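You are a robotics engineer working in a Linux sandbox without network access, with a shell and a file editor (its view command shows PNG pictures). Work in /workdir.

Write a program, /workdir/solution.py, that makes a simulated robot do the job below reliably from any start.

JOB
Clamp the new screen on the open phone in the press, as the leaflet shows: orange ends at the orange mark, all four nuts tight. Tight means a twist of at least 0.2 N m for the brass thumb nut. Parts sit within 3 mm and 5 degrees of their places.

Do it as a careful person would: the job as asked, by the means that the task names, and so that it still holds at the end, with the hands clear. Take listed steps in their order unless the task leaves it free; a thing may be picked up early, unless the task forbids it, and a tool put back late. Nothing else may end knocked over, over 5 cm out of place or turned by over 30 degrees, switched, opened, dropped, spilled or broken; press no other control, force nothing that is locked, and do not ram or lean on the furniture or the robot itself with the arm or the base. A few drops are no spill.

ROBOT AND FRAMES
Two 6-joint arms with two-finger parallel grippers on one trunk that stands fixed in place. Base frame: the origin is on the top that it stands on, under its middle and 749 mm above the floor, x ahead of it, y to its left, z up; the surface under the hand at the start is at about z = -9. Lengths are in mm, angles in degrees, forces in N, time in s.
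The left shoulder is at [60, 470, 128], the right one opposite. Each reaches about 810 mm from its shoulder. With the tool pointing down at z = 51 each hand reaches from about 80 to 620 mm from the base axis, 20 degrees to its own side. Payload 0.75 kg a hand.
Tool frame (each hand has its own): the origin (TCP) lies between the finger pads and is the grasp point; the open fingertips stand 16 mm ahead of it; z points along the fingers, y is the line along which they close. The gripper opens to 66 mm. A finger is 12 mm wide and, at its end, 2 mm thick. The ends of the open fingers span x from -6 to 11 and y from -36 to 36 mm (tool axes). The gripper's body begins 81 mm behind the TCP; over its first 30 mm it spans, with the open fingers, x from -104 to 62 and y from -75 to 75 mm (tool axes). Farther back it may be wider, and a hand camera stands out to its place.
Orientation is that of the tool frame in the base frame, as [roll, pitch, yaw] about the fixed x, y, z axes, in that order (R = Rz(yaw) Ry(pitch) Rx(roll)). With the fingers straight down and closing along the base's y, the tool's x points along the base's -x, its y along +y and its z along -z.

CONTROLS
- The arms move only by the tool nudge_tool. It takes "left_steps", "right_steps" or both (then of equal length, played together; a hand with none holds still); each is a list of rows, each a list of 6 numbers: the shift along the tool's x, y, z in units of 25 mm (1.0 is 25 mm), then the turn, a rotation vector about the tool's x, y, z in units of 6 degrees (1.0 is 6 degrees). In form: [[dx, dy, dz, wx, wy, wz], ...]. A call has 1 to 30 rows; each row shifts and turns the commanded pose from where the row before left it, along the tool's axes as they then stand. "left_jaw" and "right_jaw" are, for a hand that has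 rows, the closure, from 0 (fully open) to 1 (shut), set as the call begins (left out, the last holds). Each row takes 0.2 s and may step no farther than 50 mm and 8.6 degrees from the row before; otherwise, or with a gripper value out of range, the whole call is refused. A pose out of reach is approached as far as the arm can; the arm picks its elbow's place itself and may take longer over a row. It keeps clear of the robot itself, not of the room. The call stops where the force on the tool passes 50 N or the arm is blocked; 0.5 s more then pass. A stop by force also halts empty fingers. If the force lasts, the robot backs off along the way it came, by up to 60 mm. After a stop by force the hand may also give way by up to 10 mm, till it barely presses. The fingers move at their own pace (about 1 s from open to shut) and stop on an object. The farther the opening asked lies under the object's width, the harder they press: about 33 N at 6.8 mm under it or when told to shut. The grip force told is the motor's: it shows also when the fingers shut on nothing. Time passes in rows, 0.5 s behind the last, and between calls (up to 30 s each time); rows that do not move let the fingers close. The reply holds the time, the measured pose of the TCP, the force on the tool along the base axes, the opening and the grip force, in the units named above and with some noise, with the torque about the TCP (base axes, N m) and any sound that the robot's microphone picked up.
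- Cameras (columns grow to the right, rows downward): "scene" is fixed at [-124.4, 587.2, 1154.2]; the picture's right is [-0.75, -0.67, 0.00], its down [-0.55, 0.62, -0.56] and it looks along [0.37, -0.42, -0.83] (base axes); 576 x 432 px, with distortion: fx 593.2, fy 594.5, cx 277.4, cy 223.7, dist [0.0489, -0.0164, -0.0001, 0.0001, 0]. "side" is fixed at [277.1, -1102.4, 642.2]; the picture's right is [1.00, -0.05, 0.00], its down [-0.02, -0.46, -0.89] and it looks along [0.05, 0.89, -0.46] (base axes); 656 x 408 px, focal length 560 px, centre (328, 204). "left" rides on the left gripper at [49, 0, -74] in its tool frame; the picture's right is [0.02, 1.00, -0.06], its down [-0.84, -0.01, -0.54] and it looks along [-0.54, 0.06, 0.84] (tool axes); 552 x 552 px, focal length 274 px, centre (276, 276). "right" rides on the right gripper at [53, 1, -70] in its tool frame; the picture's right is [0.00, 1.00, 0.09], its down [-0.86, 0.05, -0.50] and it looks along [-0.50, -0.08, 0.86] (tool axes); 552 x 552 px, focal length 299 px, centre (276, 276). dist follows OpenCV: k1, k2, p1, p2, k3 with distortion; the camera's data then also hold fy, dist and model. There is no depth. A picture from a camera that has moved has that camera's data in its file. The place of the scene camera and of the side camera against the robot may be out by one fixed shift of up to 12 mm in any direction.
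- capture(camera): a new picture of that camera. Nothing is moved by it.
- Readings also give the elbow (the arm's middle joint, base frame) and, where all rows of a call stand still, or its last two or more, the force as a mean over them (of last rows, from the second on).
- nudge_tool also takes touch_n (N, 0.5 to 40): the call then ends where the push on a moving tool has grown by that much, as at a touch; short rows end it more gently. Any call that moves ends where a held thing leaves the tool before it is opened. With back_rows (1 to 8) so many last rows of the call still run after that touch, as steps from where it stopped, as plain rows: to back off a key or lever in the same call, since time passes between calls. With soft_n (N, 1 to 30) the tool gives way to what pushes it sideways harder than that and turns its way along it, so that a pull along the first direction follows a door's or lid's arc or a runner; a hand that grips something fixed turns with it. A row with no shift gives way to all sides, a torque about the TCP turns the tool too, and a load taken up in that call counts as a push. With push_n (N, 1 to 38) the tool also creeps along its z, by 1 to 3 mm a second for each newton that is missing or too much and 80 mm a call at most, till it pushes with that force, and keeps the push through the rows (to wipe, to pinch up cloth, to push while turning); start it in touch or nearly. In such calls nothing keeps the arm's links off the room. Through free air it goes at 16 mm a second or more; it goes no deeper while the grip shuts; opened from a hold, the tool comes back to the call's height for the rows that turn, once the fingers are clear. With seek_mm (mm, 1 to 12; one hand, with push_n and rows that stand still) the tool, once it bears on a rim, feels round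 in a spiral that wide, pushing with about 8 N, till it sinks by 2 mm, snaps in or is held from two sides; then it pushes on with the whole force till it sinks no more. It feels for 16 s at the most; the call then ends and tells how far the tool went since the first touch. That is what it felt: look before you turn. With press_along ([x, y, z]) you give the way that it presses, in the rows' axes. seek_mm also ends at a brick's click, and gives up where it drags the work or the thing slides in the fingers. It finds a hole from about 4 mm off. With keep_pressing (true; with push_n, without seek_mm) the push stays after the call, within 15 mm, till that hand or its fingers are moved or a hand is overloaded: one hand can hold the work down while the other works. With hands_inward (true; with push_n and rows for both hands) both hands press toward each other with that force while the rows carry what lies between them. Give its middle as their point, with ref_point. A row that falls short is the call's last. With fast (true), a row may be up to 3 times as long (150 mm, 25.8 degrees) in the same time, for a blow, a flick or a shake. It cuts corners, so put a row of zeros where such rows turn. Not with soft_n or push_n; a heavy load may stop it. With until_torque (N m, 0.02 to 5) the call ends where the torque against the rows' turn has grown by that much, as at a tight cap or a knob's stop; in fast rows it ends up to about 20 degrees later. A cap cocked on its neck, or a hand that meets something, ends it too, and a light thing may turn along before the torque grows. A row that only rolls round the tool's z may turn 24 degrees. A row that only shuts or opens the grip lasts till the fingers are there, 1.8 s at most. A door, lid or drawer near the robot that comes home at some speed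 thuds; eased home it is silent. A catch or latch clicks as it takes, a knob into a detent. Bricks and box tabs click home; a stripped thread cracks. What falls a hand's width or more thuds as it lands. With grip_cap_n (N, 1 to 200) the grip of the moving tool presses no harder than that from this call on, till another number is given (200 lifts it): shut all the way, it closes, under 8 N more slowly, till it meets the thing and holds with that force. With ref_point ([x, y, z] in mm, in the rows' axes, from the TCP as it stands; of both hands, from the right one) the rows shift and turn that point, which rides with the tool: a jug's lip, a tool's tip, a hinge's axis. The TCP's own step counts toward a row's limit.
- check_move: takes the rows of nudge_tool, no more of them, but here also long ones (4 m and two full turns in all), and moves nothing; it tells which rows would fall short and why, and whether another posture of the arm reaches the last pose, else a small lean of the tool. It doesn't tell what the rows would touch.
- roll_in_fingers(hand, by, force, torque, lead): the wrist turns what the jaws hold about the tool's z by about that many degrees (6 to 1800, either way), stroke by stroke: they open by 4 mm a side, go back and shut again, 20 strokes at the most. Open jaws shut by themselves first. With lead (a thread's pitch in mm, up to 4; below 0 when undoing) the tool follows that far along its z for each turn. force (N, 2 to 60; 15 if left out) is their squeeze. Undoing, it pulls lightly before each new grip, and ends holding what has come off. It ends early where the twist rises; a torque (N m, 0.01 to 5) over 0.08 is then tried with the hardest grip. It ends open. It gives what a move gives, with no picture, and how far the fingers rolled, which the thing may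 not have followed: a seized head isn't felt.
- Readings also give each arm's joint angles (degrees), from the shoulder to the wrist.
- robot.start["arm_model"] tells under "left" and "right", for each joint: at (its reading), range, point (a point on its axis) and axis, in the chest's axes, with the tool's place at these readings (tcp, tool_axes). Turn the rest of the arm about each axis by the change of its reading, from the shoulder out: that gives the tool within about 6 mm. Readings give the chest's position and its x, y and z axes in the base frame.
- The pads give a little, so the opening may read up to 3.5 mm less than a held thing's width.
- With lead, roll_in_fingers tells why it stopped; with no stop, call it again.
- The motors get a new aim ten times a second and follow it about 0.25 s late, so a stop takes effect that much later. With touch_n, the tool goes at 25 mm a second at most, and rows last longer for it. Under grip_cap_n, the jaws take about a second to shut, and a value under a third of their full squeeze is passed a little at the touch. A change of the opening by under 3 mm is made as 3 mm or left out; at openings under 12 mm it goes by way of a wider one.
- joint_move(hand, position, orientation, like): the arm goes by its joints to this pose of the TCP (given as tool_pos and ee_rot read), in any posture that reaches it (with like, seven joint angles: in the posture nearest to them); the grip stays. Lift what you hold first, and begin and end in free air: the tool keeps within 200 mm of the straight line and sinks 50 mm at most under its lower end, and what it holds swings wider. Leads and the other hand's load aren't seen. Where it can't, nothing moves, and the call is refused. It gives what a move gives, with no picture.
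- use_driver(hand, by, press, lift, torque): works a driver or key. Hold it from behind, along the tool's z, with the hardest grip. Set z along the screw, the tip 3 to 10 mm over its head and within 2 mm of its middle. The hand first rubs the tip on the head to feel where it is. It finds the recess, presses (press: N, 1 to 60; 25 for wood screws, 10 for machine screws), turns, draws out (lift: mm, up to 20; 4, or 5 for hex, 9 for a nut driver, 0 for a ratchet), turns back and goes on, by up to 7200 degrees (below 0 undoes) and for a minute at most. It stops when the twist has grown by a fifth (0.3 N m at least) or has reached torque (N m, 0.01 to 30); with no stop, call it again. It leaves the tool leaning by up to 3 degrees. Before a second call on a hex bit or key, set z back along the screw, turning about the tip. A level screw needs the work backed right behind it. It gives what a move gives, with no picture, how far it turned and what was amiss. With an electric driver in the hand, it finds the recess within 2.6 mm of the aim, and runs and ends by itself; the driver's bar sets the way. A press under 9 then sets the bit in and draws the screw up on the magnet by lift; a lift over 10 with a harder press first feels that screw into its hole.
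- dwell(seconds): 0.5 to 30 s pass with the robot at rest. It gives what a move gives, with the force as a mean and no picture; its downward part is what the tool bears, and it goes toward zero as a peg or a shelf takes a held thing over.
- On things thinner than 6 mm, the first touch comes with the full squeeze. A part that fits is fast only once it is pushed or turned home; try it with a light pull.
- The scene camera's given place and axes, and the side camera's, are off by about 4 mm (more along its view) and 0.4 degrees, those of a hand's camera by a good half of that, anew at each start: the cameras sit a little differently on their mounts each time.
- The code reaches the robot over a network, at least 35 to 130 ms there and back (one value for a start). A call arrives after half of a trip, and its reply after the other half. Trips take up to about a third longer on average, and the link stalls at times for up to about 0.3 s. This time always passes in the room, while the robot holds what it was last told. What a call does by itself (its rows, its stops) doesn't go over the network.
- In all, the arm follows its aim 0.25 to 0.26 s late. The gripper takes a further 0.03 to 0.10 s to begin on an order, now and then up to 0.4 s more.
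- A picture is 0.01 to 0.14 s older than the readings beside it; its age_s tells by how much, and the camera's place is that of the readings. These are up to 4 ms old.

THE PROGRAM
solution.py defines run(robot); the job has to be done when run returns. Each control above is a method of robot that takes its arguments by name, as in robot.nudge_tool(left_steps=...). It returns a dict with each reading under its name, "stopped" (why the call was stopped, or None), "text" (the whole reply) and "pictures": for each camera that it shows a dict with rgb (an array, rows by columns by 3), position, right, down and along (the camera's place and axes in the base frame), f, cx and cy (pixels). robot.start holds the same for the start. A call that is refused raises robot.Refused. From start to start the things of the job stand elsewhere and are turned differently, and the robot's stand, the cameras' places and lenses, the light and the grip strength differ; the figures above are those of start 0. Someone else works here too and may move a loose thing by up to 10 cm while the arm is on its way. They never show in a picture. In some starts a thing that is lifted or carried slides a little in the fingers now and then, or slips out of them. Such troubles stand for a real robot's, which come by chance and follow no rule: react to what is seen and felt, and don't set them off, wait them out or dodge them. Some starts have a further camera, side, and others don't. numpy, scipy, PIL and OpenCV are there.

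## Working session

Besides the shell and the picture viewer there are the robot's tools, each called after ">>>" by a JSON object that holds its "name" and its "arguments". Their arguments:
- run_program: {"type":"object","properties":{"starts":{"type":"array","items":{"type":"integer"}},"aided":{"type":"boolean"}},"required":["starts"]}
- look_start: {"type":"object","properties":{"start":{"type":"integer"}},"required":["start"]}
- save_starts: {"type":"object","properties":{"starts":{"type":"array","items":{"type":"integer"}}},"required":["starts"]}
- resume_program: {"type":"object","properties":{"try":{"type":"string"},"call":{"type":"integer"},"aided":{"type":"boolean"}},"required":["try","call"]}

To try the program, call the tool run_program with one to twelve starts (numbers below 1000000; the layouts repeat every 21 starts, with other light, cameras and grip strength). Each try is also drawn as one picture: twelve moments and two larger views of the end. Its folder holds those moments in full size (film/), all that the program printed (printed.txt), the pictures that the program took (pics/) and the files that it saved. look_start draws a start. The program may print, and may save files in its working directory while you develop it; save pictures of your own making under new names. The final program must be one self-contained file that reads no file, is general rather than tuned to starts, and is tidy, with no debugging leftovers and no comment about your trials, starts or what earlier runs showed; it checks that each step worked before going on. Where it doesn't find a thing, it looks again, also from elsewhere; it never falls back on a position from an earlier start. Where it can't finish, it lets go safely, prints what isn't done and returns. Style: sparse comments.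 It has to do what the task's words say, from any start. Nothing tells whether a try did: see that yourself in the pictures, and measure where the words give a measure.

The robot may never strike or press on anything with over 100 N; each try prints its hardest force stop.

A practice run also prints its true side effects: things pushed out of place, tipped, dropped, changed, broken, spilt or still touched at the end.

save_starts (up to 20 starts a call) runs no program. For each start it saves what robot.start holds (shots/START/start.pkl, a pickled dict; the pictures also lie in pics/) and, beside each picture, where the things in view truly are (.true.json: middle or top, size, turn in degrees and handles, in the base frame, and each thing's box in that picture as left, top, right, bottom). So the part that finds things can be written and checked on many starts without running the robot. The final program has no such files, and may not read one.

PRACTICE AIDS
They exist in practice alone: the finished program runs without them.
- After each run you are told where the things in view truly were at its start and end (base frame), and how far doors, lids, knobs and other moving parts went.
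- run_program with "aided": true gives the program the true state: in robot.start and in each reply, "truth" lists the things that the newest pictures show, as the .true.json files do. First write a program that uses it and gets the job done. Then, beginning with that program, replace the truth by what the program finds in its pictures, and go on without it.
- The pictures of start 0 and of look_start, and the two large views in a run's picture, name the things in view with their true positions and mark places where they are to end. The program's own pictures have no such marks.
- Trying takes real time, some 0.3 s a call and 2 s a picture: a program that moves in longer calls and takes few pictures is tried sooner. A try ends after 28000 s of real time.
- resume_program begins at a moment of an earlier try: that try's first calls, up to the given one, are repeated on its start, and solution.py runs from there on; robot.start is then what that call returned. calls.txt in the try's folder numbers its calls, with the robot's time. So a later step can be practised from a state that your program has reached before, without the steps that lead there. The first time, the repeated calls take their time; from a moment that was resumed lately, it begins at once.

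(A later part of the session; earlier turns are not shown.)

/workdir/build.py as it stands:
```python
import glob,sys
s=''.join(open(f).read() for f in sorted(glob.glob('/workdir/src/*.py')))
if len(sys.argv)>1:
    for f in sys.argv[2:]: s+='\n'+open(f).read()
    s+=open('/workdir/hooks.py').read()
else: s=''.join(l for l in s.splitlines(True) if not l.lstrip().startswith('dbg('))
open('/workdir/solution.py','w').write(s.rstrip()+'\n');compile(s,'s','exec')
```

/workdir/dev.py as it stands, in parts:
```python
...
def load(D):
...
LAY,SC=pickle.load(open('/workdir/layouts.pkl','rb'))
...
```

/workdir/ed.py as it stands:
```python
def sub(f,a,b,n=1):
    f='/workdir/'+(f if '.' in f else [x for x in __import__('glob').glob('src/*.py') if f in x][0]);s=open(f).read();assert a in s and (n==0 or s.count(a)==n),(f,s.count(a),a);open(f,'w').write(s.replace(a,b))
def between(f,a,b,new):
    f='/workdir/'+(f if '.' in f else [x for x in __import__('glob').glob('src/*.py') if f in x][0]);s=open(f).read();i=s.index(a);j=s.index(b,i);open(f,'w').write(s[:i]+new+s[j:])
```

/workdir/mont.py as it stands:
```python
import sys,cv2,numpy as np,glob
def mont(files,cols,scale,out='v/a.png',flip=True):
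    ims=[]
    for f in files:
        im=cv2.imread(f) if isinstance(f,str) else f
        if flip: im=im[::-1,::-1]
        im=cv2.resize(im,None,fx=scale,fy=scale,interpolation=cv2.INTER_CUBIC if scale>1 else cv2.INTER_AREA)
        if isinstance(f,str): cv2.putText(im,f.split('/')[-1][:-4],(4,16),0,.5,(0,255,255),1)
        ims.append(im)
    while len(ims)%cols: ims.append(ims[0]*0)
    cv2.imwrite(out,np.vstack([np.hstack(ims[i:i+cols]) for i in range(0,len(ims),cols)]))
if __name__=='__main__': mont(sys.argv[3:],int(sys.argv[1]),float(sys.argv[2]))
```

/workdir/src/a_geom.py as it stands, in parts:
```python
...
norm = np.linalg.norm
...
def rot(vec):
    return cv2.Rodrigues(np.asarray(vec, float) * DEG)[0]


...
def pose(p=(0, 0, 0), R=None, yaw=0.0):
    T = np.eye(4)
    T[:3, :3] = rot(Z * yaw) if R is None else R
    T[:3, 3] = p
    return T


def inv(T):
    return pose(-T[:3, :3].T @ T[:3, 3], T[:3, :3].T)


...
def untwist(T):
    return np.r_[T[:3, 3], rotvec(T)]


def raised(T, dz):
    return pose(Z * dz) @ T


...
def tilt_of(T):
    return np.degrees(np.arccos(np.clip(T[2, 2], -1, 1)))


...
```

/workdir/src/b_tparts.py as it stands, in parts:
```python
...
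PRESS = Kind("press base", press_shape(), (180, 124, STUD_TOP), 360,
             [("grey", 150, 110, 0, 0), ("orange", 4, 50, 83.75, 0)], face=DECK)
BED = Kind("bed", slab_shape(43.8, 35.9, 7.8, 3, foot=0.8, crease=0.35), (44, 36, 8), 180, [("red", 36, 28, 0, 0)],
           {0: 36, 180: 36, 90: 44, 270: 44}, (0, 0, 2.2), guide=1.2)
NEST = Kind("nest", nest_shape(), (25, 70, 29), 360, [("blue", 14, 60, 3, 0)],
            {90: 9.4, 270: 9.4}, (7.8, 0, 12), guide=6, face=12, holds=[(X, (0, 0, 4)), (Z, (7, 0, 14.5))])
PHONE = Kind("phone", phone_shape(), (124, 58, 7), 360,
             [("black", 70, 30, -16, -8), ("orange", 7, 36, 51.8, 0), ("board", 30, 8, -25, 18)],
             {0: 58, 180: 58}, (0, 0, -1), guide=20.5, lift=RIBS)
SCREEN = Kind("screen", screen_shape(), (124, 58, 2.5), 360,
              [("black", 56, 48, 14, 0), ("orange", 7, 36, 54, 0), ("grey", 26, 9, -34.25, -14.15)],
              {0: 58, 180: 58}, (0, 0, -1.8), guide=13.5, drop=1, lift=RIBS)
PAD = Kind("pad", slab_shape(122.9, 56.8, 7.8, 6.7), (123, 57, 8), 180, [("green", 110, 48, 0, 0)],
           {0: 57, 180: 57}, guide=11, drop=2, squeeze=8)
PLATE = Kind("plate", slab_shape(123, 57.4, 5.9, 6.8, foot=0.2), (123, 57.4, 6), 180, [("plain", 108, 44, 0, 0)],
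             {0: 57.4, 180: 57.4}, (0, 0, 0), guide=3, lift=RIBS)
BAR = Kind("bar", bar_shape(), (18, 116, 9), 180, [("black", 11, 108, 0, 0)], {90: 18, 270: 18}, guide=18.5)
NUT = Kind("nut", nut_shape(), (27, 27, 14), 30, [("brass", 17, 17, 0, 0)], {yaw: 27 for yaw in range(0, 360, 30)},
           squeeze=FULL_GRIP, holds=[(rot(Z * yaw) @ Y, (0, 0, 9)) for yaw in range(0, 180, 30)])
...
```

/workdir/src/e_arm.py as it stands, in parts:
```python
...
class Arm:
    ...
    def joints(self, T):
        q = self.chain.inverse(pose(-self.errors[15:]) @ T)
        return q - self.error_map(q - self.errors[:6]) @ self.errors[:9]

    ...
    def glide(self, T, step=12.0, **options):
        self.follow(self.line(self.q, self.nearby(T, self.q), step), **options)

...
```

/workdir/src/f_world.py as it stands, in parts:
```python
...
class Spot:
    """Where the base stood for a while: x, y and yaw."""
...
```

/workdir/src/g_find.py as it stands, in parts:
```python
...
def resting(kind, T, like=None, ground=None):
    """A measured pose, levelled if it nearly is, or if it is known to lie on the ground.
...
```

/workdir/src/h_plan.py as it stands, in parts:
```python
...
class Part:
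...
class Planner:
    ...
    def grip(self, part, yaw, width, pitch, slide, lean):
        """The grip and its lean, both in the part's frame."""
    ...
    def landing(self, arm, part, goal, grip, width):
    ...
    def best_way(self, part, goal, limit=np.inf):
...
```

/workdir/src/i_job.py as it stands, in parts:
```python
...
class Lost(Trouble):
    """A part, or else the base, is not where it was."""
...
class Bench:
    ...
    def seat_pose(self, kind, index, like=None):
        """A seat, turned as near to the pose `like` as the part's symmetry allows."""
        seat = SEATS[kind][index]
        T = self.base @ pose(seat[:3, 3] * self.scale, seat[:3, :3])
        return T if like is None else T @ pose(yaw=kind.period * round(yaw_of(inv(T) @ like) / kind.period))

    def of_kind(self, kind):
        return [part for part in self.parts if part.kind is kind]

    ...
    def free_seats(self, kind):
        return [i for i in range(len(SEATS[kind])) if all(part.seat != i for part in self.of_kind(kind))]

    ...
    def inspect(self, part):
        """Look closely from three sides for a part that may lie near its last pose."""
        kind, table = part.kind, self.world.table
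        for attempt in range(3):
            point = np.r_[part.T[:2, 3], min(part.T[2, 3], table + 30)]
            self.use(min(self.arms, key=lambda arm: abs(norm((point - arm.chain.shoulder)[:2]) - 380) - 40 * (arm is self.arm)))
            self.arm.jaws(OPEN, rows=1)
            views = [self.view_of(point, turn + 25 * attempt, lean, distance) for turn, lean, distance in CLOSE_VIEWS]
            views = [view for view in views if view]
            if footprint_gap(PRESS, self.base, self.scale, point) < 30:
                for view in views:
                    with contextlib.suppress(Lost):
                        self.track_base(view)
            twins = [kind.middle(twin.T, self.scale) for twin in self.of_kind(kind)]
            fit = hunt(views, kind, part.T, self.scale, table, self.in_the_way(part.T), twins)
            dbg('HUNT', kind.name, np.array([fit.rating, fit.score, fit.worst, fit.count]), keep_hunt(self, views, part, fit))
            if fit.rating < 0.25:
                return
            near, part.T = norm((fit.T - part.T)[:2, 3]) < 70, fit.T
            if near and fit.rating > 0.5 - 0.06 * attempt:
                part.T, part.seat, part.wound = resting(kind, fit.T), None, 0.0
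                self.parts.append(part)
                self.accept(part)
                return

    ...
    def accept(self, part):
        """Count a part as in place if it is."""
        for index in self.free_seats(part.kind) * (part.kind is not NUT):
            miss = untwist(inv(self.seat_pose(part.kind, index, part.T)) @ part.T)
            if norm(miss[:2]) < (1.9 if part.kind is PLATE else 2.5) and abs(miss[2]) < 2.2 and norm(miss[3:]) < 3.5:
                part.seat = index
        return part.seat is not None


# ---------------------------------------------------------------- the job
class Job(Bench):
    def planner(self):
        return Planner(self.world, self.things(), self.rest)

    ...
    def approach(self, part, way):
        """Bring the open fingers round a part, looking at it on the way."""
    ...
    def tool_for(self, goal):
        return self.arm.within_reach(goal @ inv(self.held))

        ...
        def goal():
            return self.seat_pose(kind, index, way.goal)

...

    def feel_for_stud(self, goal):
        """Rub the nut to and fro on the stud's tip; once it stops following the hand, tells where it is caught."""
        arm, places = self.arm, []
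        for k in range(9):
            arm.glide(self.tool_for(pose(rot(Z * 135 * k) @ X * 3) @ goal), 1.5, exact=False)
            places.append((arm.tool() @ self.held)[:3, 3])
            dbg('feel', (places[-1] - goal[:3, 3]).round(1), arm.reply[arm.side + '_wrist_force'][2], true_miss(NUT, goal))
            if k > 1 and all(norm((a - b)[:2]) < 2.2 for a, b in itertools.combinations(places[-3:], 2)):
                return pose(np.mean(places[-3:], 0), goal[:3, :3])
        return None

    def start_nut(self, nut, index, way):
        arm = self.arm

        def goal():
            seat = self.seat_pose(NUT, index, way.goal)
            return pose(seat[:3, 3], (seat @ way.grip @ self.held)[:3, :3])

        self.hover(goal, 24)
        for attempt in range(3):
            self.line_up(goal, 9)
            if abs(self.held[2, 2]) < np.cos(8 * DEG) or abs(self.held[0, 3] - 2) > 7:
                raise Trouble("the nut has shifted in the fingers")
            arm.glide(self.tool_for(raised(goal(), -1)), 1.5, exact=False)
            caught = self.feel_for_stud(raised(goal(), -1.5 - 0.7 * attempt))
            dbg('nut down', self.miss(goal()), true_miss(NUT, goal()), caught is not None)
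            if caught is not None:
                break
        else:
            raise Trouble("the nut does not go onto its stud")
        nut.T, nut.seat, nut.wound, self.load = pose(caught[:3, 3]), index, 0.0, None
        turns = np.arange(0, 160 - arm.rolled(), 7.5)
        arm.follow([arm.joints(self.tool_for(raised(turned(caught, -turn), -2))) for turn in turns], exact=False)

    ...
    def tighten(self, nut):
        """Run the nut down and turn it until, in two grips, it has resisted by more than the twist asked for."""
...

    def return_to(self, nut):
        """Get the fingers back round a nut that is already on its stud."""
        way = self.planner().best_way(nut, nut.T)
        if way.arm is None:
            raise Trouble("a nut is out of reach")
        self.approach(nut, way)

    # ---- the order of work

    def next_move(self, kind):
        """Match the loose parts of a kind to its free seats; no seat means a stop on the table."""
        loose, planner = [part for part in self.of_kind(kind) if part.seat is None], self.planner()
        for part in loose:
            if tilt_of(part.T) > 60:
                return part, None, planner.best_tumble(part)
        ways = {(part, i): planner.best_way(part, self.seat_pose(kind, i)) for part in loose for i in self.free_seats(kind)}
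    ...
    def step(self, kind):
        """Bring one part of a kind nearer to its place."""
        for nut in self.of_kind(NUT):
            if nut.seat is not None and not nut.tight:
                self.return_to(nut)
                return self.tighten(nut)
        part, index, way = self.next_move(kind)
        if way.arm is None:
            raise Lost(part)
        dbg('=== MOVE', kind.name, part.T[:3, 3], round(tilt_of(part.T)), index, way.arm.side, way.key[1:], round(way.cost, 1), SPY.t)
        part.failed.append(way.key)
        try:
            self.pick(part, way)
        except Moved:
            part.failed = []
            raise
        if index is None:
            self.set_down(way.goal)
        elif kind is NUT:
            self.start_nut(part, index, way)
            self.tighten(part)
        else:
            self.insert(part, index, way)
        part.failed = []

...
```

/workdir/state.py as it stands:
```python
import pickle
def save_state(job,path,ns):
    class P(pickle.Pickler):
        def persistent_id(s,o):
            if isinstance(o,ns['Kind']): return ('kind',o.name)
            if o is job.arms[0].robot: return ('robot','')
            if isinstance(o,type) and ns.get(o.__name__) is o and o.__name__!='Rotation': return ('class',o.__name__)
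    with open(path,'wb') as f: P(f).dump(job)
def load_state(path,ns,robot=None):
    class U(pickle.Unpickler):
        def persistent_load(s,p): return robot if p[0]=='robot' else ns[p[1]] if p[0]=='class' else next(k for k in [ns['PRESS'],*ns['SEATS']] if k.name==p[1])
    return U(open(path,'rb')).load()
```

```bash
cd /workdir && cat src/h_plan.py; cat hooks.py
```

```text
# ---------------------------------------------------------------- choosing grips

STYLES = sorted((abs(pitch) + 0.7 * abs(slide) + abs(lean), pitch, slide, lean) for pitch, slide, lean in itertools.product(
    (0, 8, -8, 15, -15, 22, -22, 30, -30), (0, 18, -18, 36, -36), (0, 9, -9, 18, -18)))
LEAFLET_X, LEAFLET_Y, LEAFLET_SLOPE = 470.0, (-300.0, 255.0), 0.7
HOVER = STUD_TOP + 14


class Part:
    def __init__(self, kind, T):
        self.kind, self.T = kind, T
        self.seat = None  # which seat it is in
        self.failed = []  # grips that went wrong
        self.wound, self.tight = 0.0, False

    @property
    def done(self):
        return self.tight if self.kind is NUT else self.seat is not None


class Way:
    """An arm, its grip (the tool's pose in the part's frame) and the pose to bring the part to.

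    With a lean, the fingers come in aslant and the part takes on that slant as they close.
    """

    def __init__(self, cost=np.inf, arm=None, grip=None, width=0.0, goal=None, key=None, lean=np.eye(4)):
        self.cost, self.arm, self.grip, self.width, self.goal, self.key, self.lean = cost, arm, grip, width, goal, key, lean


@functools.lru_cache(None)
def hand_points(opening):
    """Points on the fingers and under the gripper's body, in the tool frame."""
    up, across, out = np.array(list(itertools.product(np.linspace(0, 1, 16), np.linspace(0, 1, 6), (0, 0.5, 1)))).T
    pts = np.vstack([np.c_[-5 - 15 * up + across * (16 + 32 * up), opening / 2 + out * (2 + 21 * up), 15.5 - 75 * up],
                     *itertools.product(range(-30, 31, 15), np.linspace(0, 42 + opening / 2, 6), [-75]),
                     *itertools.product(range(-105, 76, 15), (0, 15, 30), [-78]),
                     *itertools.product((40, 55, 70), (0, 20), [-62])])
    return np.vstack([pts, pts * [1, -1, 1]])


def opening_for(width):
    return min(OPEN, width + 14)


def lowest_tip(T, opening=0.0):
    return apply(T, list(itertools.product((-2, 9), (-opening / 2, opening / 2), [14.8])))[:, 2].min()


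class Planner:
    def __init__(self, world, things, keep_off):
        self.world, self.things, self.keep_off, self.scale = world, things, keep_off, world.scale
        self.known = {}

    def grip(self, part, yaw, width, pitch, slide, lean):
        """The grip and its lean, both in the part's frame."""
        heading = rot(Z * yaw) @ X
        tips = part.kind.tips * self.scale + heading * slide
        if abs(part.T[2, 3] - self.world.table - part.kind.lift * self.scale) > 3.5 and tilt_of(part.T) < 4:
            tips[2] = max(tips[2], -0.5)
        T = tool_down(0 * Z, yaw, pitch) @ inv(PADS)
        grip = pose(tips - Z * lowest_tip(T)) @ T
        leaning = pose(tips, rot(heading * lean)) @ pose(-tips)
        return raised(grip, max(0, self.world.table - 1.5 - lowest_tip(part.T @ leaning @ grip, width + 8))), leaning

    def stance(self, arm, T, rise, opening, part):
        """The cost of having the tool at T and rising from there."""
        key = (arm, part, T.round(1).tobytes(), opening)
            margin = min(arm.margin(T), arm.margin(raised(T, rise)))
            self.known[key] = np.inf if margin < 0.4 else (
                max(0, 12 - margin) + self.stretch(arm, T) + self.crowding(arm, T, opening, part))

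    @staticmethod
    def stretch(arm, T):
        """A nearly straight arm holds its height poorly."""
        return 0.05 * max(0, 50 - arm.joints(T)[2]) ** 2

    def leaflet_depth(self, pts):
        """How far points reach into the room where the leaflet may stand."""
        x, y, height = (pts - Z * self.world.table).T
        return max(0, np.min([0.4 * (x - LEAFLET_SLOPE * height - LEAFLET_X), y - LEAFLET_Y[0], LEAFLET_Y[1] - y], 0).max())

    def crowding(self, arm, T, opening, part):
        body, pts = apply(T, -140 * Z)[:2], apply(T, hand_points(opening))
        out = body - arm.chain.shoulder[:2]
        gap = min([pts[:, 2].min() - self.world.table + 7]
                  + [thing.kind.shape.distance(apply(inv(thing.T), pts) / self.scale) for thing in self.things
                     if thing is not part and norm((thing.T - T)[:2, 3]) < 250])
        return (3 * max(0, 178 + 30 * abs(unit(out) @ T[:2, 1]) - norm(out)) + 0.5 * max(0, 160 - norm(body))
                + max(0, 25 - arm.joints(T)[4]) * 3 + max(0, self.leaflet_depth(pts) - self.leaflet_depth(T[None, :3, 3] + 20 * X))
                + 4 * np.clip(4 - gap, 0, 10) + 12 * max(0, -2 - gap))

    def landing(self, arm, part, goal, grip, width):
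        T = goal @ grip
        if part.kind is NUT and goal[2, 3] > self.world.table + 30:
            if T[2, 2] > -0.995 or arm.sign * arm.joints(T)[5] > 20:
                return np.inf
            T = arm.within_reach(T, 6)
            slant = 180 - tilt_of(T)
            outward = unit((goal - self.things[0].T)[:2, 3])
            return 4 * slant + 3 + 3 * outward @ T[:2, 0] + self.stretch(arm, T) + self.stance(arm, T, 0, width + 10, part)
        rise = max(40, self.world.table + HOVER * self.scale - goal[2, 3])
        return self.stance(arm, T, rise, min(OPEN, width + 7), part)

    @staticmethod
    def distrust(part, key):
        return sum(15 * (key == other) + 5 * (key[:2] == other[:2]) for other in part.failed)

    def best_way(self, part, goal, limit=np.inf):
        best, kind = Way(limit), part.kind
        for (cost, *style), arm, (yaw, width) in itertools.product(STYLES, self.world.arms, kind.grips.items()):
            key, width, (_, slide, lean) = (arm, yaw, *style), width * self.scale, style
            cost += self.distrust(part, key)
            if cost >= best.cost or abs(slide) > max(0, kind.size.max() / 2 - 20) or (lean and kind is not NEST):
                continue
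            grip, leaning = self.grip(part, yaw, width, *style)
            cost += self.stance(arm, part.T @ leaning @ grip, 50, opening_for(width), part)
            for turn in range(0, 360, kind.period):
                if cost < best.cost:
                    total = cost + self.landing(arm, part, goal @ pose(yaw=turn), grip, width)
                    if total < best.cost:
                        best = Way(total, arm, grip, width, goal @ pose(yaw=turn), key, leaning)
        return best

    def free_spots(self, part):
        """Places on the table with room round them, the roomiest first."""
        grid = level(list(itertools.product(range(160, 411, 15), range(-200, 401, 15))), self.world.table)
        gaps = [footprint_gap(thing.kind, thing.T, self.scale, grid) for thing in self.things if thing is not part]
        gaps += [norm(grid[:, :2] - p[:2], axis=1) - 100 for p in self.keep_off]
        gaps += [norm(grid[:, :2] - arm.chain.shoulder[:2], axis=1) - 170 for arm in self.world.arms]
        room, spots = np.min(gaps, 0) - norm(part.kind.size[:2]) / 2, []
        for i in np.argsort(-room):
            if (room[i] > 12 or not spots) and all(norm(grid[i] - spot) > 50 for spot in spots):
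                spots.append(grid[i])
        return spots

    def best_stopover(self, part, goal):
        """The way to a free spot from which the part can be taken on to its goal."""
        best, start, failed = Way(), part.T, part.failed
        for rank, (spot, yaw) in enumerate(itertools.product(self.free_spots(part), range(0, part.kind.period, 90))):
            part.T, part.failed = pose(spot, yaw=yaw), []
            onward = self.best_way(part, goal, min(60, best.cost - 5 - 0.5 * rank))
            part.T, part.failed = start, failed
            if onward.arm:
                first = self.best_way(part, pose(spot, yaw=yaw), best.cost - 5 - onward.cost)
                if first.arm:
                    best, first.cost = first, first.cost + onward.cost
        return best

    def best_tumble(self, part):
        """The way to give a fallen part a quarter turn toward standing upright."""
        best, kind, spots = Way(), part.kind, self.free_spots(part)[:8]
        up = max(kind.faces, key=lambda face: face @ part.T[2, :3])
        last_turn = any(abs(np.cross(axis, up)[2]) > 0.9 for axis, _ in kind.holds)
        for (k, (axis, point)), way_round, arm, (first, second) in itertools.product(
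                enumerate(kind.holds), (1, -1), self.world.arms, [(-38, 45), (45, -38), (0, 0)]):
            across, key = axis * way_round, (arm, k, way_round, first)
            ahead = np.cross(across, up)
            if abs(across @ up) > 0.1 or (last_turn and second and np.sign(second) * ahead[2] < 0.5):
                continue
            frame = pose(np.multiply(point, self.scale), np.c_[ahead, across, up])
            width = norm(kind.size * axis) * self.scale
            grip = frame @ tool_down(0 * Z, 0, first) @ inv(PADS)
            grip = pose(up * max(0, self.world.table + 1.5 - lowest_tip(part.T @ grip))) @ grip
            cost = 70 * (first == 0) + self.distrust(part, key) + self.stance(arm, part.T @ grip, 50, opening_for(width), part)
            for (rank, spot), yaw in itertools.product(enumerate(spots), range(0, 360, 45)):
                if cost + rank < best.cost:
                    goal = pose(spot, rot(Z * yaw) @ rot(Y * (first - second))) @ inv(frame)
                    goal = raised(goal, spot[2] - apply(goal, kind.corners(self.scale))[:, 2].min())
                    total = cost + rank + self.stance(arm, goal @ grip, 50, width + 8, part)
                    if total < best.cost:
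                        best = Way(total, arm, grip, width, goal, key)
        return best



# ======== development hooks
import pickle, time, traceback
np.set_printoptions(precision=2, suppress=True, linewidth=200)
OUT=open('out.txt','w');CALLS=[]
def dbg(*a): print(f'[{len(CALLS)}]',*a,file=OUT,flush=True)
class Spy:
    def __init__(s,r): s._r=r;s.start=r.start;s.Refused=r.Refused;s.truth=r.start.get('truth');s.t=0;s.seen=[]
    def __getattr__(s,name):
        f=getattr(s._r,name)
        def g(**kw):
            try: o=f(**kw)
            except s._r.Refused as e:
                CALLS.append((name,kw,str(e)));dbg('REFUSED',name,e);raise
            CALLS.append((name,kw,{k:({c:{a:b for a,b in p.items() if a!='rgb'} for c,p in v.items()} if k=='pictures' else v) for k,v in o.items()}))
            s.truth=o.get('truth',s.truth);s.t=o.get('time_s',s.t)
            if name=='capture': s.seen=s.seen[-60:]+list(o.get('truth',[]))
            extra=[l for l in o['text'].split('\n') if not l.startswith(('left_','right_','chest','time_s','taken','every row')) and 'joints allow' not in l]
            if extra or o['stopped']: dbg('  reply',name,extra or o['stopped'])
            return o
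        return g
_run=run
def run(robot):
    global SPY
    SPY=Spy(robot);t=time.process_time()
    try: _run(SPY)
    except Exception: dbg(traceback.format_exc());print('CRASH')
    dbg('cpu',round(time.process_time()-t),'t',SPY.t)
    pickle.dump((robot.start,CALLS),open('calls.pkl','wb'));pickle.dump(MOVES,open('moves.pkl','wb'));pickle.dump(HUNTS,open('hunts.pkl','wb'))
TN={PRESS:'press base',NEST:'blue end nest',BED:'red bed block',PHONE:'open phone body',SCREEN:'new screen',PAD:'green rubber pad',PLATE:'pressure plate',BAR:'black cross bar',NUT:'brass thumb nut'}
tp=lambda t:pose([*t['centre'][:2],t['foot_top_z'][0]],yaw=t['yaw'])
def true_miss(kind,near):
    tr=SPY.truth or [];b=[t for t in tr if t['name']=='press base'];c=[t for t in tr if t['name']==TN[kind]]
    if not b or not c: return ''
    s=JOB.scale;G=min((tp(b[0])@pose(S[:3,3]*s,S[:3,:3]) for S in SEATS[kind]),key=lambda G:norm((G-near)[:3,3]));t=min(c,key=lambda t:norm(tp(t)[:3,3]-G[:3,3]));d=untwist(inv(G)@tp(t))
    return f"TRUE {(near[:3,:3].T@(tp(t)-G)[:3,3]).round(1)} yaw {d[5]:.0f} tilt {t.get('tilt')} base {b[0]['centre'][:2]} {b[0]['yaw']}"
HUNTS=[]
def keep_hunt(job,views,part,fit):
    c=[t for t in SPY.seen if t['name']==TN[part.kind]];m=part.kind.middle(fit.T,job.scale)
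    c=[t for t in c if all(norm(t['centre']-p.kind.middle(p.T,job.scale))>12 for p in job.of_kind(part.kind))]
    HUNTS.append(dict(kind=part.kind.name,guess=part.T,T=fit.T,rating=fit.rating,scale=job.scale,table=job.world.table,base=job.base,parts=[(p.kind.name,p.T,p.seat) for p in job.parts],truth=c[-1:],all=SPY.seen[-40:],call=len(CALLS),
        views=[dict(png=cv2.imencode('.png',v.rgb)[1],cam=v.T,f=v.f,free=np.packbits(v.free>.5)) for v in views]))
    return f"{m.round()} yaw {yaw_of(fit.T):.0f} tilt {tilt_of(fit.T):.0f} from {part.T[:3,3].round()} TRUE {[(t['centre'],t['yaw'],t.get('tilt')) for t in c[-1:]]}"
_init=Bench.__init__
def init(s,r):
    global JOB
    JOB=s;_init(s,r)
Bench.__init__=init
MOVES=[];_follow=Arm.follow
def follow(s,path,**kw):
    m=dict(side=s.side,start=s.q,aim0=s.aim,target=path[-1],prev=path[-2] if len(path)>1 else s.q,n=len(path),slack=s.slack.copy(),kw=kw,loads=s.loads(path[-1]))
    _follow(s,path,**kw);m.update(aim=s.aim,q=s.q,call=len(CALLS),err=(s.tool()-s.tool(path[-1]))[:3,3]);MOVES.append(m)
Arm.follow=follow
exec(open('/workdir/state.py').read())
import os,resource
_step=Job.step
def step(s,kind):
    save_state(s,f'state{len(CALLS)}.pkl',globals());dbg('rss',resource.getrusage(0).ru_maxrss//1024);return _step(s,kind)
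Job.step=step
def resumed(robot,path):
    global JOB
    JOB=load_state('/workdir/'+path,globals(),robot);return JOB
```

```bash
cd /workdir && cat ed.py && grep -h "stops so far" runs/02[01]*/out.txt | cut -c1-200 | head; cat src/g_find.py
```

```text
def sub(f,a,b,n=1):
    f='/workdir/'+(f if '.' in f else [x for x in __import__('glob').glob('src/*.py') if f in x][0]);s=open(f).read();assert a in s and (n==0 or s.count(a)==n),(f,s.count(a),a);open(f,'w').write(s.replace(a,b))
def between(f,a,b,new):
    f='/workdir/'+(f if '.' in f else [x for x in __import__('glob').glob('src/*.py') if f in x][0]);s=open(f).read();i=s.index(a);j=s.index(b,i);open(f,'w').write(s[:i]+new+s[j:])
# ---------------------------------------------------------------- finding parts

BENCH = np.array([[-40, -400], [720, 560.0]])
COLOURS = {  # hue, its spread, range of saturation, range of value
    "red": (3, 16, 0.5, 1, 0.25, 1), "orange": (22, 20, 0.4, 1, 0.35, 1), "brass": (48, 26, 0.3, 1, 0.2, 1),
    "green": (150, 32, 0.27, 1, 0.15, 1), "blue": (217, 14, 0.48, 1, 0.15, 1), "board": (138, 32, 0.14, 1, 0.15, 0.8),
    "grey": (0, 180, 0, 0.27, 0.33, 1), "plain": (0, 180, 0, 0.22, 0.3, 1), "black": (0, 180, 0, 0.35, 0, 0.48)}


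def paint_at(view, colour, uv):
    if colour not in view.masks:
        h, s, v = cv2.split(cv2.cvtColor((view.smooth.astype(np.float32) + 4) / 259.1, cv2.COLOR_RGB2HSV))
        hue, spread, s0, s1, v0, v1 = COLOURS[colour]
        match = (np.abs(wrap(h - hue)) <= spread) & (s >= s0) & (s <= s1) & (v >= v0) & (v <= v1)
        if colour == "brass":
            match |= (v > 0.9) & (s < 0.4)
        if colour == "plain":
            match &= norm(np.hypot(view.gx, view.gy), axis=2) < view.grain
        view.masks[colour] = (255 * match * view.free).astype(np.uint8)
    return sample(view.masks[colour], uv) / np.float32(255)


def paint_share(views, kind, T, scale):
    """How well the part's patches show their colours; T may be a stack of poses."""
    grid, shares = np.array(list(itertools.product(np.linspace(-0.5, 0.5, 7), np.linspace(-0.5, 0.5, 4), [0]))), []
    for colour, length, width, x, y in kind.paint:
        pts = apply(T.reshape(-1, 4, 4), (grid * [length, width, 0] + [x, y, kind.face]) * scale)
        match = seen = 0
        for view in views:
            uv = view.project(pts)
            match, seen = match + paint_at(view, colour, uv).sum(1), seen + sample(view.free, uv).sum(1)
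        shares.append((match + 0.6) / (seen + 1))
    return np.mean(shares, 0).reshape(T.shape[:-2])


def rate(views, kind, fit, scale):
    fit.rating = (0.6 * fit.score + 0.4 * fit.worst) * (0.15 + 0.85 * paint_share(views, kind, fit.T, scale))
    return fit


def best_of(fits, T=None):
    return max(fits, key=lambda fit: fit.rating, default=Fit(T))


def propose(view, kind, z, scale, count):
    """Likely poses of a part standing at height z, from its outline and colour as seen from above."""
    cell = 4.0 if kind is PRESS else 2.5
    eye = view.T[:3, 3]
    low, high = np.maximum(BENCH[0], eye[:2] - 480), np.minimum(BENCH[1], eye[:2] + 480)
    xs, ys = (np.arange(a, b, cell * scale) for a, b in zip(low, high))
    grid = np.stack(np.meshgrid(xs, ys, [z + kind.face * scale]), -1)[:, :, 0]
    uv = view.project(grid)
    seen = (sample(view.free, uv) > 0.9) & (norm(grid - eye, axis=2) < 540) & ((grid - eye) @ view.T[:3, 2] > 20)
    paint = paint_at(view, kind.paint[0][0], uv) * seen
    if paint.sum() < 10:
        return []
    image = cv2.GaussianBlur(np.log(sample(view.smooth, uv).astype(np.float32) + 30), (0, 0), 0.7)
    g = cv2.Scharr(image, -1, 1, 0, scale=1 / 32) + 1j * cv2.Scharr(image, -1, 0, 1, scale=1 / 32)
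    field = (g * g).sum(2) / ((np.abs(g) ** 2).sum(2) + 0.05 ** 2) * cv2.erode(seen.astype(np.uint8), None)
    field = np.dstack([field.real, field.imag]).astype(np.float32)
    half = int(norm(kind.size[:2]) / 2 / cell) + 4
    patch = np.stack(np.meshgrid(*[np.arange(-half, half + 1) * cell] * 2), -1)
    radius = kind.size[0] / 2 if kind is NUT else 4.0
    yaws = [0] if kind is NUT else np.linspace(0, 180, half, endpoint=False)
    scores = []
    for yaw in yaws:
        local = patch @ rot(Z * yaw)[:2, :2]
        q = np.abs(local) - kind.size[:2] / 2 + radius
        out = np.maximum(q, 0) + 1e-3 * (q == q.max(2, keepdims=True))
        depth = (norm(out, axis=2) + np.minimum(q.max(2), 0) - radius) / cell
        normal = (unit(out * np.sign(local)) @ [1, 1j]) * np.exp(1j * yaw * DEG)
        rim, inside, ring = (a / a.sum() for a in (np.exp(-depth ** 2), depth < -0.5, np.abs(depth - 3) < 1))
        edge = rim * normal ** 2
        edges = cv2.filter2D(field[..., 0], -1, edge.real) + cv2.filter2D(field[..., 1], -1, edge.imag)
        filled = cv2.filter2D(paint, -1, inside)
        scores.append(filled * (edges + 0.5 * (filled - cv2.filter2D(paint, -1, ring))))
    best, turn = np.max(scores, 0), np.argmax(scores, 0)
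    rows, cols = np.nonzero((best > 0.15) & (best == cv2.dilate(best, np.ones((11, 11), np.uint8))))
    order = np.argsort(-best[rows, cols])[:count]
    return [pose([xs[c], ys[r], z], yaw=yaws[turn[r, c]]) for r, c in zip(rows[order], cols[order])]


def examine(view, kind, T, scale, shift=6.0, turn=6, others=(), loose=1.0):
    """The best fit of a part lying near pose T; `loose` frees its height and tilt."""
    round_ = kind is NUT and abs(T[2, 2]) > 0.9
    sigma = [5, 5, 2 * loose, loose, loose, 0.1 if round_ else 4]
    turns = [0] if round_ else range(-turn, turn + 1, 3)
    starts = view.search(kind.shape, T, scale, shift, turns, max(1.0, shift / 15), others, 1 + int(shift / 6))
    return best_of([rate([view], kind, fit_shape([view], kind.shape, at, scale, sigma, 4, others), scale) for at in starts], T)


def share_in_view(view, kind, T, scale):
    grid = np.array(list(itertools.product(*[np.linspace(-0.5, 0.5, 5)] * 2)))
    return view.sees(apply(T, level(grid * kind.size[:2], kind.face) * scale)).mean()


def scan(view, kind, z, scale, loose=1.0):
    """Fits of all that looks like this kind of part lying flat in a picture."""
    found = []
    for T in propose(view, kind, z, scale, len(SEATS.get(kind, [])) + 2):
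        turns = (0, 90) if kind is BED else (0, 180) if kind.period == 360 else (0,)
        for way in (turned(T, turn) for turn in turns):
            if share_in_view(view, kind, way, scale) > 0.55 and (kind is PRESS or paint_share([view], kind, way, scale) > 0.45):
                found.append(examine(view, kind, way, scale, 9 if kind in (NEST, PRESS) else 3, 15 if kind is NEST else 3, (), loose))
    return [fit for fit in found if fit.rating > 0.15]


def support(views, kind, T, scale):
    """How well all the pictures that should show a part at T agree with it."""
    total, weights = 0.0, 0.25
    for view in views:
        distance, share = norm(view.T[:3, 3] - T[:3, 3]), share_in_view(view, kind, T, scale)
        if distance < 520 and share > 0.7:
            weight = share * min(1, (380 / distance) ** 2)
            total += weight * examine(view, kind, T, scale, 5, 0).rating
            weights += weight
    return total / weights


def agreement(views, kind, poses, scale, blur):
    """A quick rating of many poses at once, against blurred edges."""
    rows = kind.shape.rows[np.linspace(0, len(kind.shape.rows) - 1, 90).astype(int)].astype(np.float32)
    pts, tangent, n1, n2, weight = np.split(rows, [3, 6, 9, 12], axis=1)
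    fields, scores = [], []
    for view in views:
        g = view.gx + view.gy.astype(np.complex64) * 1j
        field = (g * g).sum(2) / ((np.abs(g) ** 2).sum(2) + view.grain ** 2) * view.free * max(1, 0.6 * blur)
        fields.append(cv2.GaussianBlur(np.dstack([field.real, field.imag, view.free]).astype(np.float32), (0, 0), blur))
    for batch in np.array_split(poses, len(poses) // 2000 + 1):
        found = seen = 1e-6
        for view, field in zip(views, fields):
            M = (inv(view.T) @ batch).astype(np.float32)
            q, t = apply(M, pts * scale), tangent @ M[:, :3, :3].swapaxes(1, 2)
            dx, dy = (t[..., k] * q[..., 2] - q[..., k] * t[..., 2] for k in (0, 1))
            eye = -unit(M[:, None, :3, 3] @ M[:, :3, :3])[:, 0]
            facing = weight[:, 0] * (np.maximum(eye @ n1.T, eye @ n2.T) > 0.1)
            cos, sin, free = cv2.split(sample(field, view.pixels(q)))
            found += (facing * ((cos * (dy * dy - dx * dx) - 2 * sin * dx * dy) / (dx * dx + dy * dy + 1e-6)).clip(0, 1)).sum(1)
            seen += (facing * (0.4 + 0.6 * free)).sum(1)
        scores.append(found / (seen + 5) * paint_share(views, kind, batch, scale) ** 2)
    return np.concatenate(scores)


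def hunt(views, kind, guess, scale, table, others=(), known=()):
    """Find a part near a guess, however it may have come to lie; `known` are the places of its twins."""
    random, n = np.random.default_rng(), 30000
    middle, corners = pose(Z * kind.size[2] * scale / 2), kind.corners(scale)

    def spins(sigma):
        return Rotation.from_rotvec(random.normal(size=(len(sigma), 3)) * sigma, degrees=True).as_matrix()

    def fresh(pts):
        return np.all([norm(pts[..., :2] - guess[:2, 3], axis=-1) < 170] + [norm(pts - p, axis=-1) > 18 for p in known], 0)

    def judge(poses, blur):
        return agreement(views, kind, poses @ inv(middle), scale, blur) * fresh(poses[:, :3, 3])

    spread, tilted = np.exp(random.uniform(1.8, 4, (n, 1))), random.random((n, 1)) < 0.6
    poses = np.tile(np.eye(4), (n, 1, 1))
    upright = spins(tilted * [18, 18, 0]) @ spins(spread * Z * (1 + 9 * (random.random((n, 1)) < 0.4))) @ rot(Z * yaw_of(guess))
    poses[:, :3, :3] = upright @ random.choice([np.eye(3)] + [facing_up(face) for face in kind.faces], n)
    lifts = np.where(tilted[:, 0], random.uniform(0, 1, n) ** 2 * 60, random.choice([0, 0, RIBS, DECK, 44, 53], n))
    poses[:, 2, 3] = table + lifts * scale - apply(poses @ inv(middle), corners)[..., 2].min(1)
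    poses[:, :2, 3] = (guess @ middle)[:2, 3] + random.normal(size=(n, 2)) * spread
    rays = [(view.T[:3, 3], apply(T, Z * kind.face * scale)) for view in views for T in propose(view, kind, table, scale, 6)
            if fresh(kind.middle(T, scale))]
    if rays:
        eye, mark = random.choice(rays, n // 2).swapaxes(0, 1)
        share = (poses[::2, 2, 3] - eye[:, 2]) / (mark - eye)[:, 2]
        poses[::2, :2, 3] = (eye + share[:, None] * (mark - eye))[:, :2] + random.normal(size=(n // 2, 2)) * 6
    scores = judge(poses, 8)
    for keep, size in zip(np.geomspace(500, 40, 12).astype(int), np.geomspace(7, 1.2, 12)):
        poses = np.repeat(poses[np.argsort(-scores)[:keep]], 24, 0)
        step = size * random.uniform(0.3, 1, (len(poses), 1)) * (np.arange(len(poses)) % 24 > 0)[:, None]
        poses[:, :3, 3] += random.normal(size=(len(poses), 3)) * step
        poses[:, :3, :3] = poses[:, :3, :3] @ spins(step * 90 / np.sqrt(kind.size @ kind.size - kind.size ** 2))
        scores = judge(poses, size + 1).reshape(-1, 24)
        poses, scores = poses[24 * np.arange(keep) + scores.argmax(1)], scores.max(1)
    starts = []
    for T in poses[np.argsort(-scores)] @ inv(middle):
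        if all(np.abs(apply(T, corners) - apply(other, corners)).max() > 6 for other in starts):
            starts.append(T)
    flat = [fit.T for view in views for fit in scan(view, kind, table + kind.lift * scale / 2, scale, 3) if fresh(kind.middle(fit.T, scale))]
    fits = [fit_shape(views, kind.shape, T, scale, [5] * 6, 4, others) for T in starts[:16] + flat + [guess]]
    return best_of([rate(views, kind, fit, scale) for fit in fits], guess)


def resting(kind, T, like=None, ground=None):
    """A measured pose, levelled if it nearly is, or if it is known to lie on the ground.

    Of the turns that look the same, the one nearest to `like` is taken.
    """
    if like is not None:
        turn = yaw_of(inv(T) @ like)
        T = T @ pose(yaw=turn if kind is NUT else kind.period * round(turn / kind.period))
    if kind is NUT and abs(T[2, 2]) < 0.6:
        T = T @ pose(yaw=np.degrees(np.arctan2(T[2, 1], T[2, 0])))
    up = max((T[:3, :3] @ face for face in kind.faces), key=lambda v: v[2])
    if ground is not None or up[2] > np.cos((6 if kind.holds else 2) * DEG):
        T = pose(T[:3, 3], facing_up(up) @ T[:3, :3])
    return T if ground is None else raised(T, ground - apply(T, kind.corners(1))[:, 2].min())


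def footprint_gap(kind, T, scale, pts):
    """Level distance of points from a part's outline; below zero they are inside."""
    q = np.abs(apply(inv(pose(T[:3, 3], yaw=yaw_of(T))), pts)[..., :2]) - kind.size[:2] * scale / 2
    return norm(np.maximum(q, 0), axis=-1) + np.minimum(q.max(-1), 0)
```

```bash
cd /workdir && cat > /tmp/e.py <<'EOF'
from ed import *
sub('i_job','''    def feel_for_stud(self, goal):''','''    def bear_on(self, goal):
        """Move the load slowly while it touches the work; a stop by force only ends the move."""
        with contextlib.suppress(Trouble):
            self.arm.glide(self.tool_for(goal), 1.5, exact=False)

    def feel_for_stud(self, goal):''')
sub('i_job','arm.glide(self.tool_for(pose(rot(Z * 135 * k) @ X * 3) @ goal), 1.5, exact=False)','self.bear_on(pose(rot(Z * 135 * k) @ X * 3) @ goal)')
sub('i_job','arm.glide(self.tool_for(raised(goal(), -1)), 1.5, exact=False)','self.bear_on(raised(goal(), -1))')
between('i_job','''        for index in self.free_seats(part.kind) * (part.kind is not NUT):''','''        return part.seat is not None

''','''        for index in self.free_seats(part.kind):
            miss = untwist(inv(self.seat_pose(part.kind, index, part.T)) @ part.T)
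            if part.kind is NUT:
                seated = norm(miss[:2]) < 3.5 and -12 < miss[2] < 4 and tilt_of(part.T) < 10
            else:
                seated = norm(miss[:2]) < (1.9 if part.kind is PLATE else 2.5) and abs(miss[2]) < 2.2 and norm(miss[3:]) < 3.5
            if seated:
                part.seat = index
''')
sub('i_job','''            near, part.T = norm((fit.T - part.T)[:2, 3]) < 70, fit.T
            if near and fit.rating > 0.5 - 0.06 * attempt:
                part.T, part.seat, part.wound = resting(kind, fit.T), None, 0.0
''','''            near, again = norm((fit.T - part.T)[:2, 3]) < 70, attempt and fit.T[2, :3] @ part.T[2, :3] > 0.9
            part.T = fit.T
            if near and fit.rating > 0.5 - 0.06 * attempt and (tilt_of(fit.T) < 20 or again):
                part.T, part.seat = resting(kind, fit.T), None
''')
sub('i_job','''        kind, table = part.kind, self.world.table
        for attempt in range(3):''','''        kind, table = part.kind, self.world.table
        for attempt in range(4):''')
sub('i_job','''        for nut in self.of_kind(NUT):
            if nut.seat is not None and not nut.tight:
                self.return_to(nut)
                return self.tighten(nut)
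''','''        if not self.free_seats(kind):
            return self.go_on_with(min(self.of_kind(NUT), key=lambda nut: (nut.tight, len(nut.failed))))
''')
between('i_job','''    def return_to(self, nut):''','''    # ---- the order of work''','''    def go_on_with(self, nut):
        """Return to a nut that is on its stud but not yet tight."""
        way = self.planner().best_way(nut, nut.T)
        if way.arm is None:
            raise Lost(nut)
        nut.failed.append(way.key)
        self.approach(nut, way)
        nut.wound = min(nut.wound, 900)
        self.tighten(nut)

''')
EOF
python3 /tmp/e.py 2>&1 || (cd /workdir && PYTHONPATH=. python3 /tmp/e.py); sed -n 95,149p src/b_tparts.py; tail -n +10 /tmp/pa.txt | cut -c1-330 | tail -12
```

```text
    """A sort of part.

    period: the turn that leaves it looking the same; face: the height of its plainest outline;
    paint: patches on that face (colour, length, width, x, y); grips: hand's yaw -> width held;
    tips: where the fingertips go; guide: how deep its seat is; drop: how far above it is let go;
    lift: how high it is laid out; holds: (closing axis, point) by which it is stood up again.
    """

    def __init__(self, name, shape, size, period, paint, grips=None, tips=(0, 0, 1.8), guide=0.0, drop=0.0,
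                 lift=0.0, face=None, squeeze=20, holds=()):
        self.name, self.shape, self.size, self.period = name, shape, np.array(size, float), period
        self.paint, self.face, self.grips, self.tips = paint, face or size[2], grips, np.array(tips, float)
        self.guide, self.drop, self.lift, self.squeeze, self.holds = guide, drop, lift, squeeze, holds
        self.faces = {"nut": [Z, -Z, X], "nest": [Z, -Z, X, -X, Y, -Y], "bar": [Z, X]}.get(name, [Z])

    def corners(self, scale):
        return np.vstack(self.shape.solids) * scale

    def middle(self, T, scale):
        return apply(T, Z * self.size[2] * scale / 2)


RIBS, FULL_GRIP = 11.0, 200
PRESS = Kind("press base", press_shape(), (180, 124, STUD_TOP), 360,
             [("grey", 150, 110, 0, 0), ("orange", 4, 50, 83.75, 0)], face=DECK)
BED = Kind("bed", slab_shape(43.8, 35.9, 7.8, 3, foot=0.8, crease=0.35), (44, 36, 8), 180, [("red", 36, 28, 0, 0)],
           {0: 36, 180: 36, 90: 44, 270: 44}, (0, 0, 2.2), guide=1.2)
NEST = Kind("nest", nest_shape(), (25, 70, 29), 360, [("blue", 14, 60, 3, 0)],
            {90: 9.4, 270: 9.4}, (7.8, 0, 12), guide=6, face=12, holds=[(X, (0, 0, 4)), (Z, (7, 0, 14.5))])
PHONE = Kind("phone", phone_shape(), (124, 58, 7), 360,
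             [("black", 70, 30, -16, -8), ("orange", 7, 36, 51.8, 0), ("board", 30, 8, -25, 18)],
             {0: 58, 180: 58}, (0, 0, -1), guide=20.5, lift=RIBS)
SCREEN = Kind("screen", screen_shape(), (124, 58, 2.5), 360,
              [("black", 56, 48, 14, 0), ("orange", 7, 36, 54, 0), ("grey", 26, 9, -34.25, -14.15)],
              {0: 58, 180: 58}, (0, 0, -1.8), guide=13.5, drop=1, lift=RIBS)
PAD = Kind("pad", slab_shape(122.9, 56.8, 7.8, 6.7), (123, 57, 8), 180, [("green", 110, 48, 0, 0)],
           {0: 57, 180: 57}, guide=11, drop=2, squeeze=8)
PLATE = Kind("plate", slab_shape(123, 57.4, 5.9, 6.8, foot=0.2), (123, 57.4, 6), 180, [("plain", 108, 44, 0, 0)],
             {0: 57.4, 180: 57.4}, (0, 0, 0), guide=3, lift=RIBS)
BAR = Kind("bar", bar_shape(), (18, 116, 9), 180, [("black", 11, 108, 0, 0)], {90: 18, 270: 18}, guide=18.5)
NUT = Kind("nut", nut_shape(), (27, 27, 14), 30, [("brass", 17, 17, 0, 0)], {yaw: 27 for yaw in range(0, 360, 30)},
           squeeze=FULL_GRIP, holds=[(rot(Z * yaw) @ Y, (0, 0, 9)) for yaw in range(0, 180, 30)])

SEATS = {  # in the leaflet's order; +x is the orange end of the base, the phone and the screen
    BED: [pose([0, 0, 12.7])],
    NEST: [pose([59.9, 0, 12.7]), pose([-59.9, 0, 12.7], yaw=180)],
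    PHONE: [pose([0, 0, 21])],
    SCREEN: [pose([0, 0, 28.1])],
    PAD: [pose([0, 0, 30.7])],
    PLATE: [pose([0, 0, 38])],
    BAR: [pose([x, 0, 44.9]) for x in (-38.25, 38.25)],
    NUT: [pose([x, y, STUD_TOP]) for x, y in STUDS],
}


9 9 pad0:l(180,-8,0,0)16q50/76 bar1:l(90,-8,0,0)19q149/54 nutNone:l(30,0,0,0)3q128/82
10 22 bed0:l(0,8,0,0)15q106/53 nest0:r(270,-15,0,-18)39q11/90 pad0:r(0,-8,0,0)28q44/68 nut1:l(0,0,0,0)55q133/29 nutNone:l(0,0,0,0)0q110/107 nutNone:l(150,0,0,0)0q87/107
11 16 bed0:l(180,8,0,0)16q134/48 nest1:l(90,-15,0,0)15q79/54 nest0:l(90,8,0,18)26q155/65 pad0:l(180,-8,0,0)21q47/47 nutNone:l(0,0,0,0)6q146/110 nutNone:l(0,0,0,0)3q128/103
12 4 pad0:l(0,8,0,0)15q50/80 bar0:l(270,-22,0,0)33q146/84 nut0:l(0,0,0,0)24q96/79
13 3 phone0:r(0,-15,0,0)43q90/38 screen0:r(0,-15,0,0)39q104/37 padNone:r(180,0,0,0)6q52/106 plate0:r(0,-22,0,0)40q114/37
14 6 phone0:r(0,-15,0,0)29q84/44 screen0:r(0,-15,0,0)29q111/43 pad0:l(0,0,0,0)19q49/86 plate0:r(0,-15,0,0)28q125/42 nutNone:l(90,-22,0,0)25q149/121
15 2 screen0:l(180,15,0,0)20q52/84 pad0:l(180,0,0,0)18q42/90 plate0:l(180,-22,0,0)25q47/98
16 10 pad0:r(0,-15,0,0)33q44/72 barNone:l(90,0,0,0)7q134/72 nutNone:l(30,0,0,0)4q112/46 nutNone:l(240,0,0,0)4q92/46
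17 11 pad0:l(180,-15,0,0)30q47/58 nutNone:l(0,-15,0,0)18q130/52
18 26 nestNone:l(270,0,0,0)0q84/92 pad0:l(180,-22,0,0)38q46/65 bar0:l(270,-8,0,0)21q149/52 nut1:l(0,0,0,0)65q129/11 nutNone:l(0,0,0,0)1q112/66 nutNone:l(0,0,0,0)2q118/66
19 3 bar0:l(90,-30,36,0)55q145/124
20 18 bar1:l(270,22,0,0)35q110/43 nutNone:l(30,0,0,0)0q126/61 nutNone:l(270,-22,0,0)24q150/92
```

```bash
cd /workdir && grep -n "bear_on\|go_on_with" src/i_job.py; cat p1.py; head -9 /tmp/pa.txt | cut -c1-250
```

```text
467:    def bear_on(self, goal):
476:            self.bear_on(pose(rot(Z * 135 * k) @ X * 3) @ goal)
495:            self.bear_on(raised(goal(), -1))
562:    def go_on_with(self, nut):
596:            return self.go_on_with(min(self.of_kind(NUT), key=lambda nut: (nut.tight, len(nut.failed))))
# planner choices for all layouts, from the truth
from dev import *
TN={'press base':PRESS,'blue end nest':NEST,'red bed block':BED,'open phone body':PHONE,'new screen':SCREEN,'green rubber pad':PAD,'pressure plate':PLATE,'black cross bar':BAR,'brass thumb nut':NUT}
import dev
dev.dbg=lambda *a:None
r,_=load('runs/018_start1');job=Job(r)
for k in map(int,sys.argv[1:]):
    t0=time.time();b=[t for t in LAY[k] if t['name']=='press base'][0];job.world.scale=SC[k];job.world.table=b['foot_top_z'][0]+.5;job.spot=Spot(*b['centre'][:2],b['yaw'])
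    job.parts=[Part(TN[t['name']],pose([*t['centre'][:2],job.world.table+TN[t['name']].lift*SC[k]],yaw=t['yaw'])) for t in LAY[k] if t is not b];job.rest=job.slots_of_rest();out=[]
    for kind in SEATS:
        while job.free_seats(kind):
            p,i,w=job.next_move(kind)
            if w.cost>14 or i is None: out.append(f"{kind.name}{i}:{w.arm and w.arm.side[0]}{w.key and w.key[1:]}{w.cost:.0f}q{w.arm and round(w.arm.joints(p.T@w.grip)[2])}/{w.arm and round(w.arm.joints(w.goal@w.grip)[2])}".replace(' ',''))
            if os.environ.get("V"): print(kind.name,i,w.key and w.key[1:],w.cost,time.time()-t0,flush=True)
            if not w.arm or len(out)>14: break
            p.T,p.seat=raised(w.goal,-9*(kind is NUT and i is not None)),i
    print(k,round(time.time()-t0),*out,flush=True)
0 14 bed0:l(180,8,0,0)23q76/57 pad0:r(0,-8,0,0)22q46/61 nutNone:l(0,0,0,0)1q122/54 nutNone:l(0,0,0,0)2q96/54
1 8 nest1:l(90,-15,0,0)15q147/61 nutNone:l(0,-15,0,0)16q149/104 nutNone:l(120,-22,0,0)25q148/130
2 12 bar1:l(90,8,0,0)17q146/46 nutNone:l(30,0,0,0)3q115/103
3 4 nest0:l(90,8,0,-18)28q11/49 pad0:l(180,-15,0,0)33q42/86 bar1:l(90,15,0,0)25q146/65 nut3:l(0,0,0,0)21q97/37
4 3 pad0:r(0,-22,0,0)37q45/92
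5 2 pad0:l(180,-15,0,0)30q47/84
6 22 nestNone:l(270,0,0,0)8q142/109 bar1:r(90,0,0,0)16q88/90 nutNone:l(0,0,0,0)0q105/61 nutNone:l(0,0,0,0)0q133/61
7 5 nest0:l(90,0,0,0)14q72/79 pad0:r(0,-8,0,0)22q48/66 nutNone:l(90,-15,0,0)17q149/118
8 4 phone0:r(0,-15,0,0)15q127/55 screen0:r(0,-15,0,0)17q95/54 plate0:r(0,15,0,0)16q77/51 bar0:l(90,0,0,0)21q83/103 bar1:l(90,-22,0,0)34q147/74 nutNone:l(30,-8,0,0)8q151/112
```

```bash
cd /workdir && cat > p2.py <<'EOF'
# landing costs at each stud for each arm
from dev import *
TN={'press base':PRESS,'blue end nest':NEST,'red bed block':BED,'open phone body':PHONE,'new screen':SCREEN,'green rubber pad':PAD,'pressure plate':PLATE,'black cross bar':BAR,'brass thumb nut':NUT}
import dev
dev.dbg=lambda *a:None
r,_=load('runs/018_start1');job=Job(r)
for k in range(21):
    b=[t for t in LAY[k] if t['name']=='press base'][0];job.world.scale=SC[k];job.world.table=b['foot_top_z'][0]+.5;job.spot=Spot(*b['centre'][:2],b['yaw'])
    job.parts=[];pl=job.planner();out=[]
    for i in range(4):
        G=job.seat_pose(NUT,i);p=Part(NUT,pose([300,0,job.world.table]));grip,_=pl.grip(p,0,27,0,0,0);row=[]
        for arm in job.arms:
            c,y=min((pl.landing(arm,p,G@pose(yaw=y),grip,27),y) for y in range(0,360,30));row.append((c,arm.joints(G@pose(yaw=y)@grip)[2]))
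        if min(c for c,_ in row)>8: out.append(f"{i}@{G[:2,3].round()} "+' '.join(f"{c:.0f}/q{q:.0f}" for c,q in row))
    print(k,b['centre'][:2],*out)
EOF
python3 build.py dev >/dev/null; python3 p2.py
```

```text
0 [345.0, -33.0]
1 [293.0, 77.0]
2 [293.0, -19.0]
3 [343.0, 36.0] 3@[390.   1.] 22/q36 21/q37
4 [244.0, 12.0]
5 [235.0, 20.0]
6 [290.0, -45.0]
7 [272.0, 36.0]
8 [280.0, 91.0]
9 [320.0, 12.0]
10 [369.0, -19.0] 1@[423.  17.] inf/q11 55/q29
11 [304.0, -51.0]
12 [178.0, -32.0] 0@[118.  -9.] 22/q84 24/q79
13 [256.0, 83.0]
14 [334.0, 92.0]
15 [356.0, 127.0]
16 [369.0, -11.0]
17 [243.0, -20.0]
18 [377.0, -42.0] 1@[422.   3.] 72/q11 65/q11
19 [263.0, 58.0]
20 [333.0, -24.0]
```

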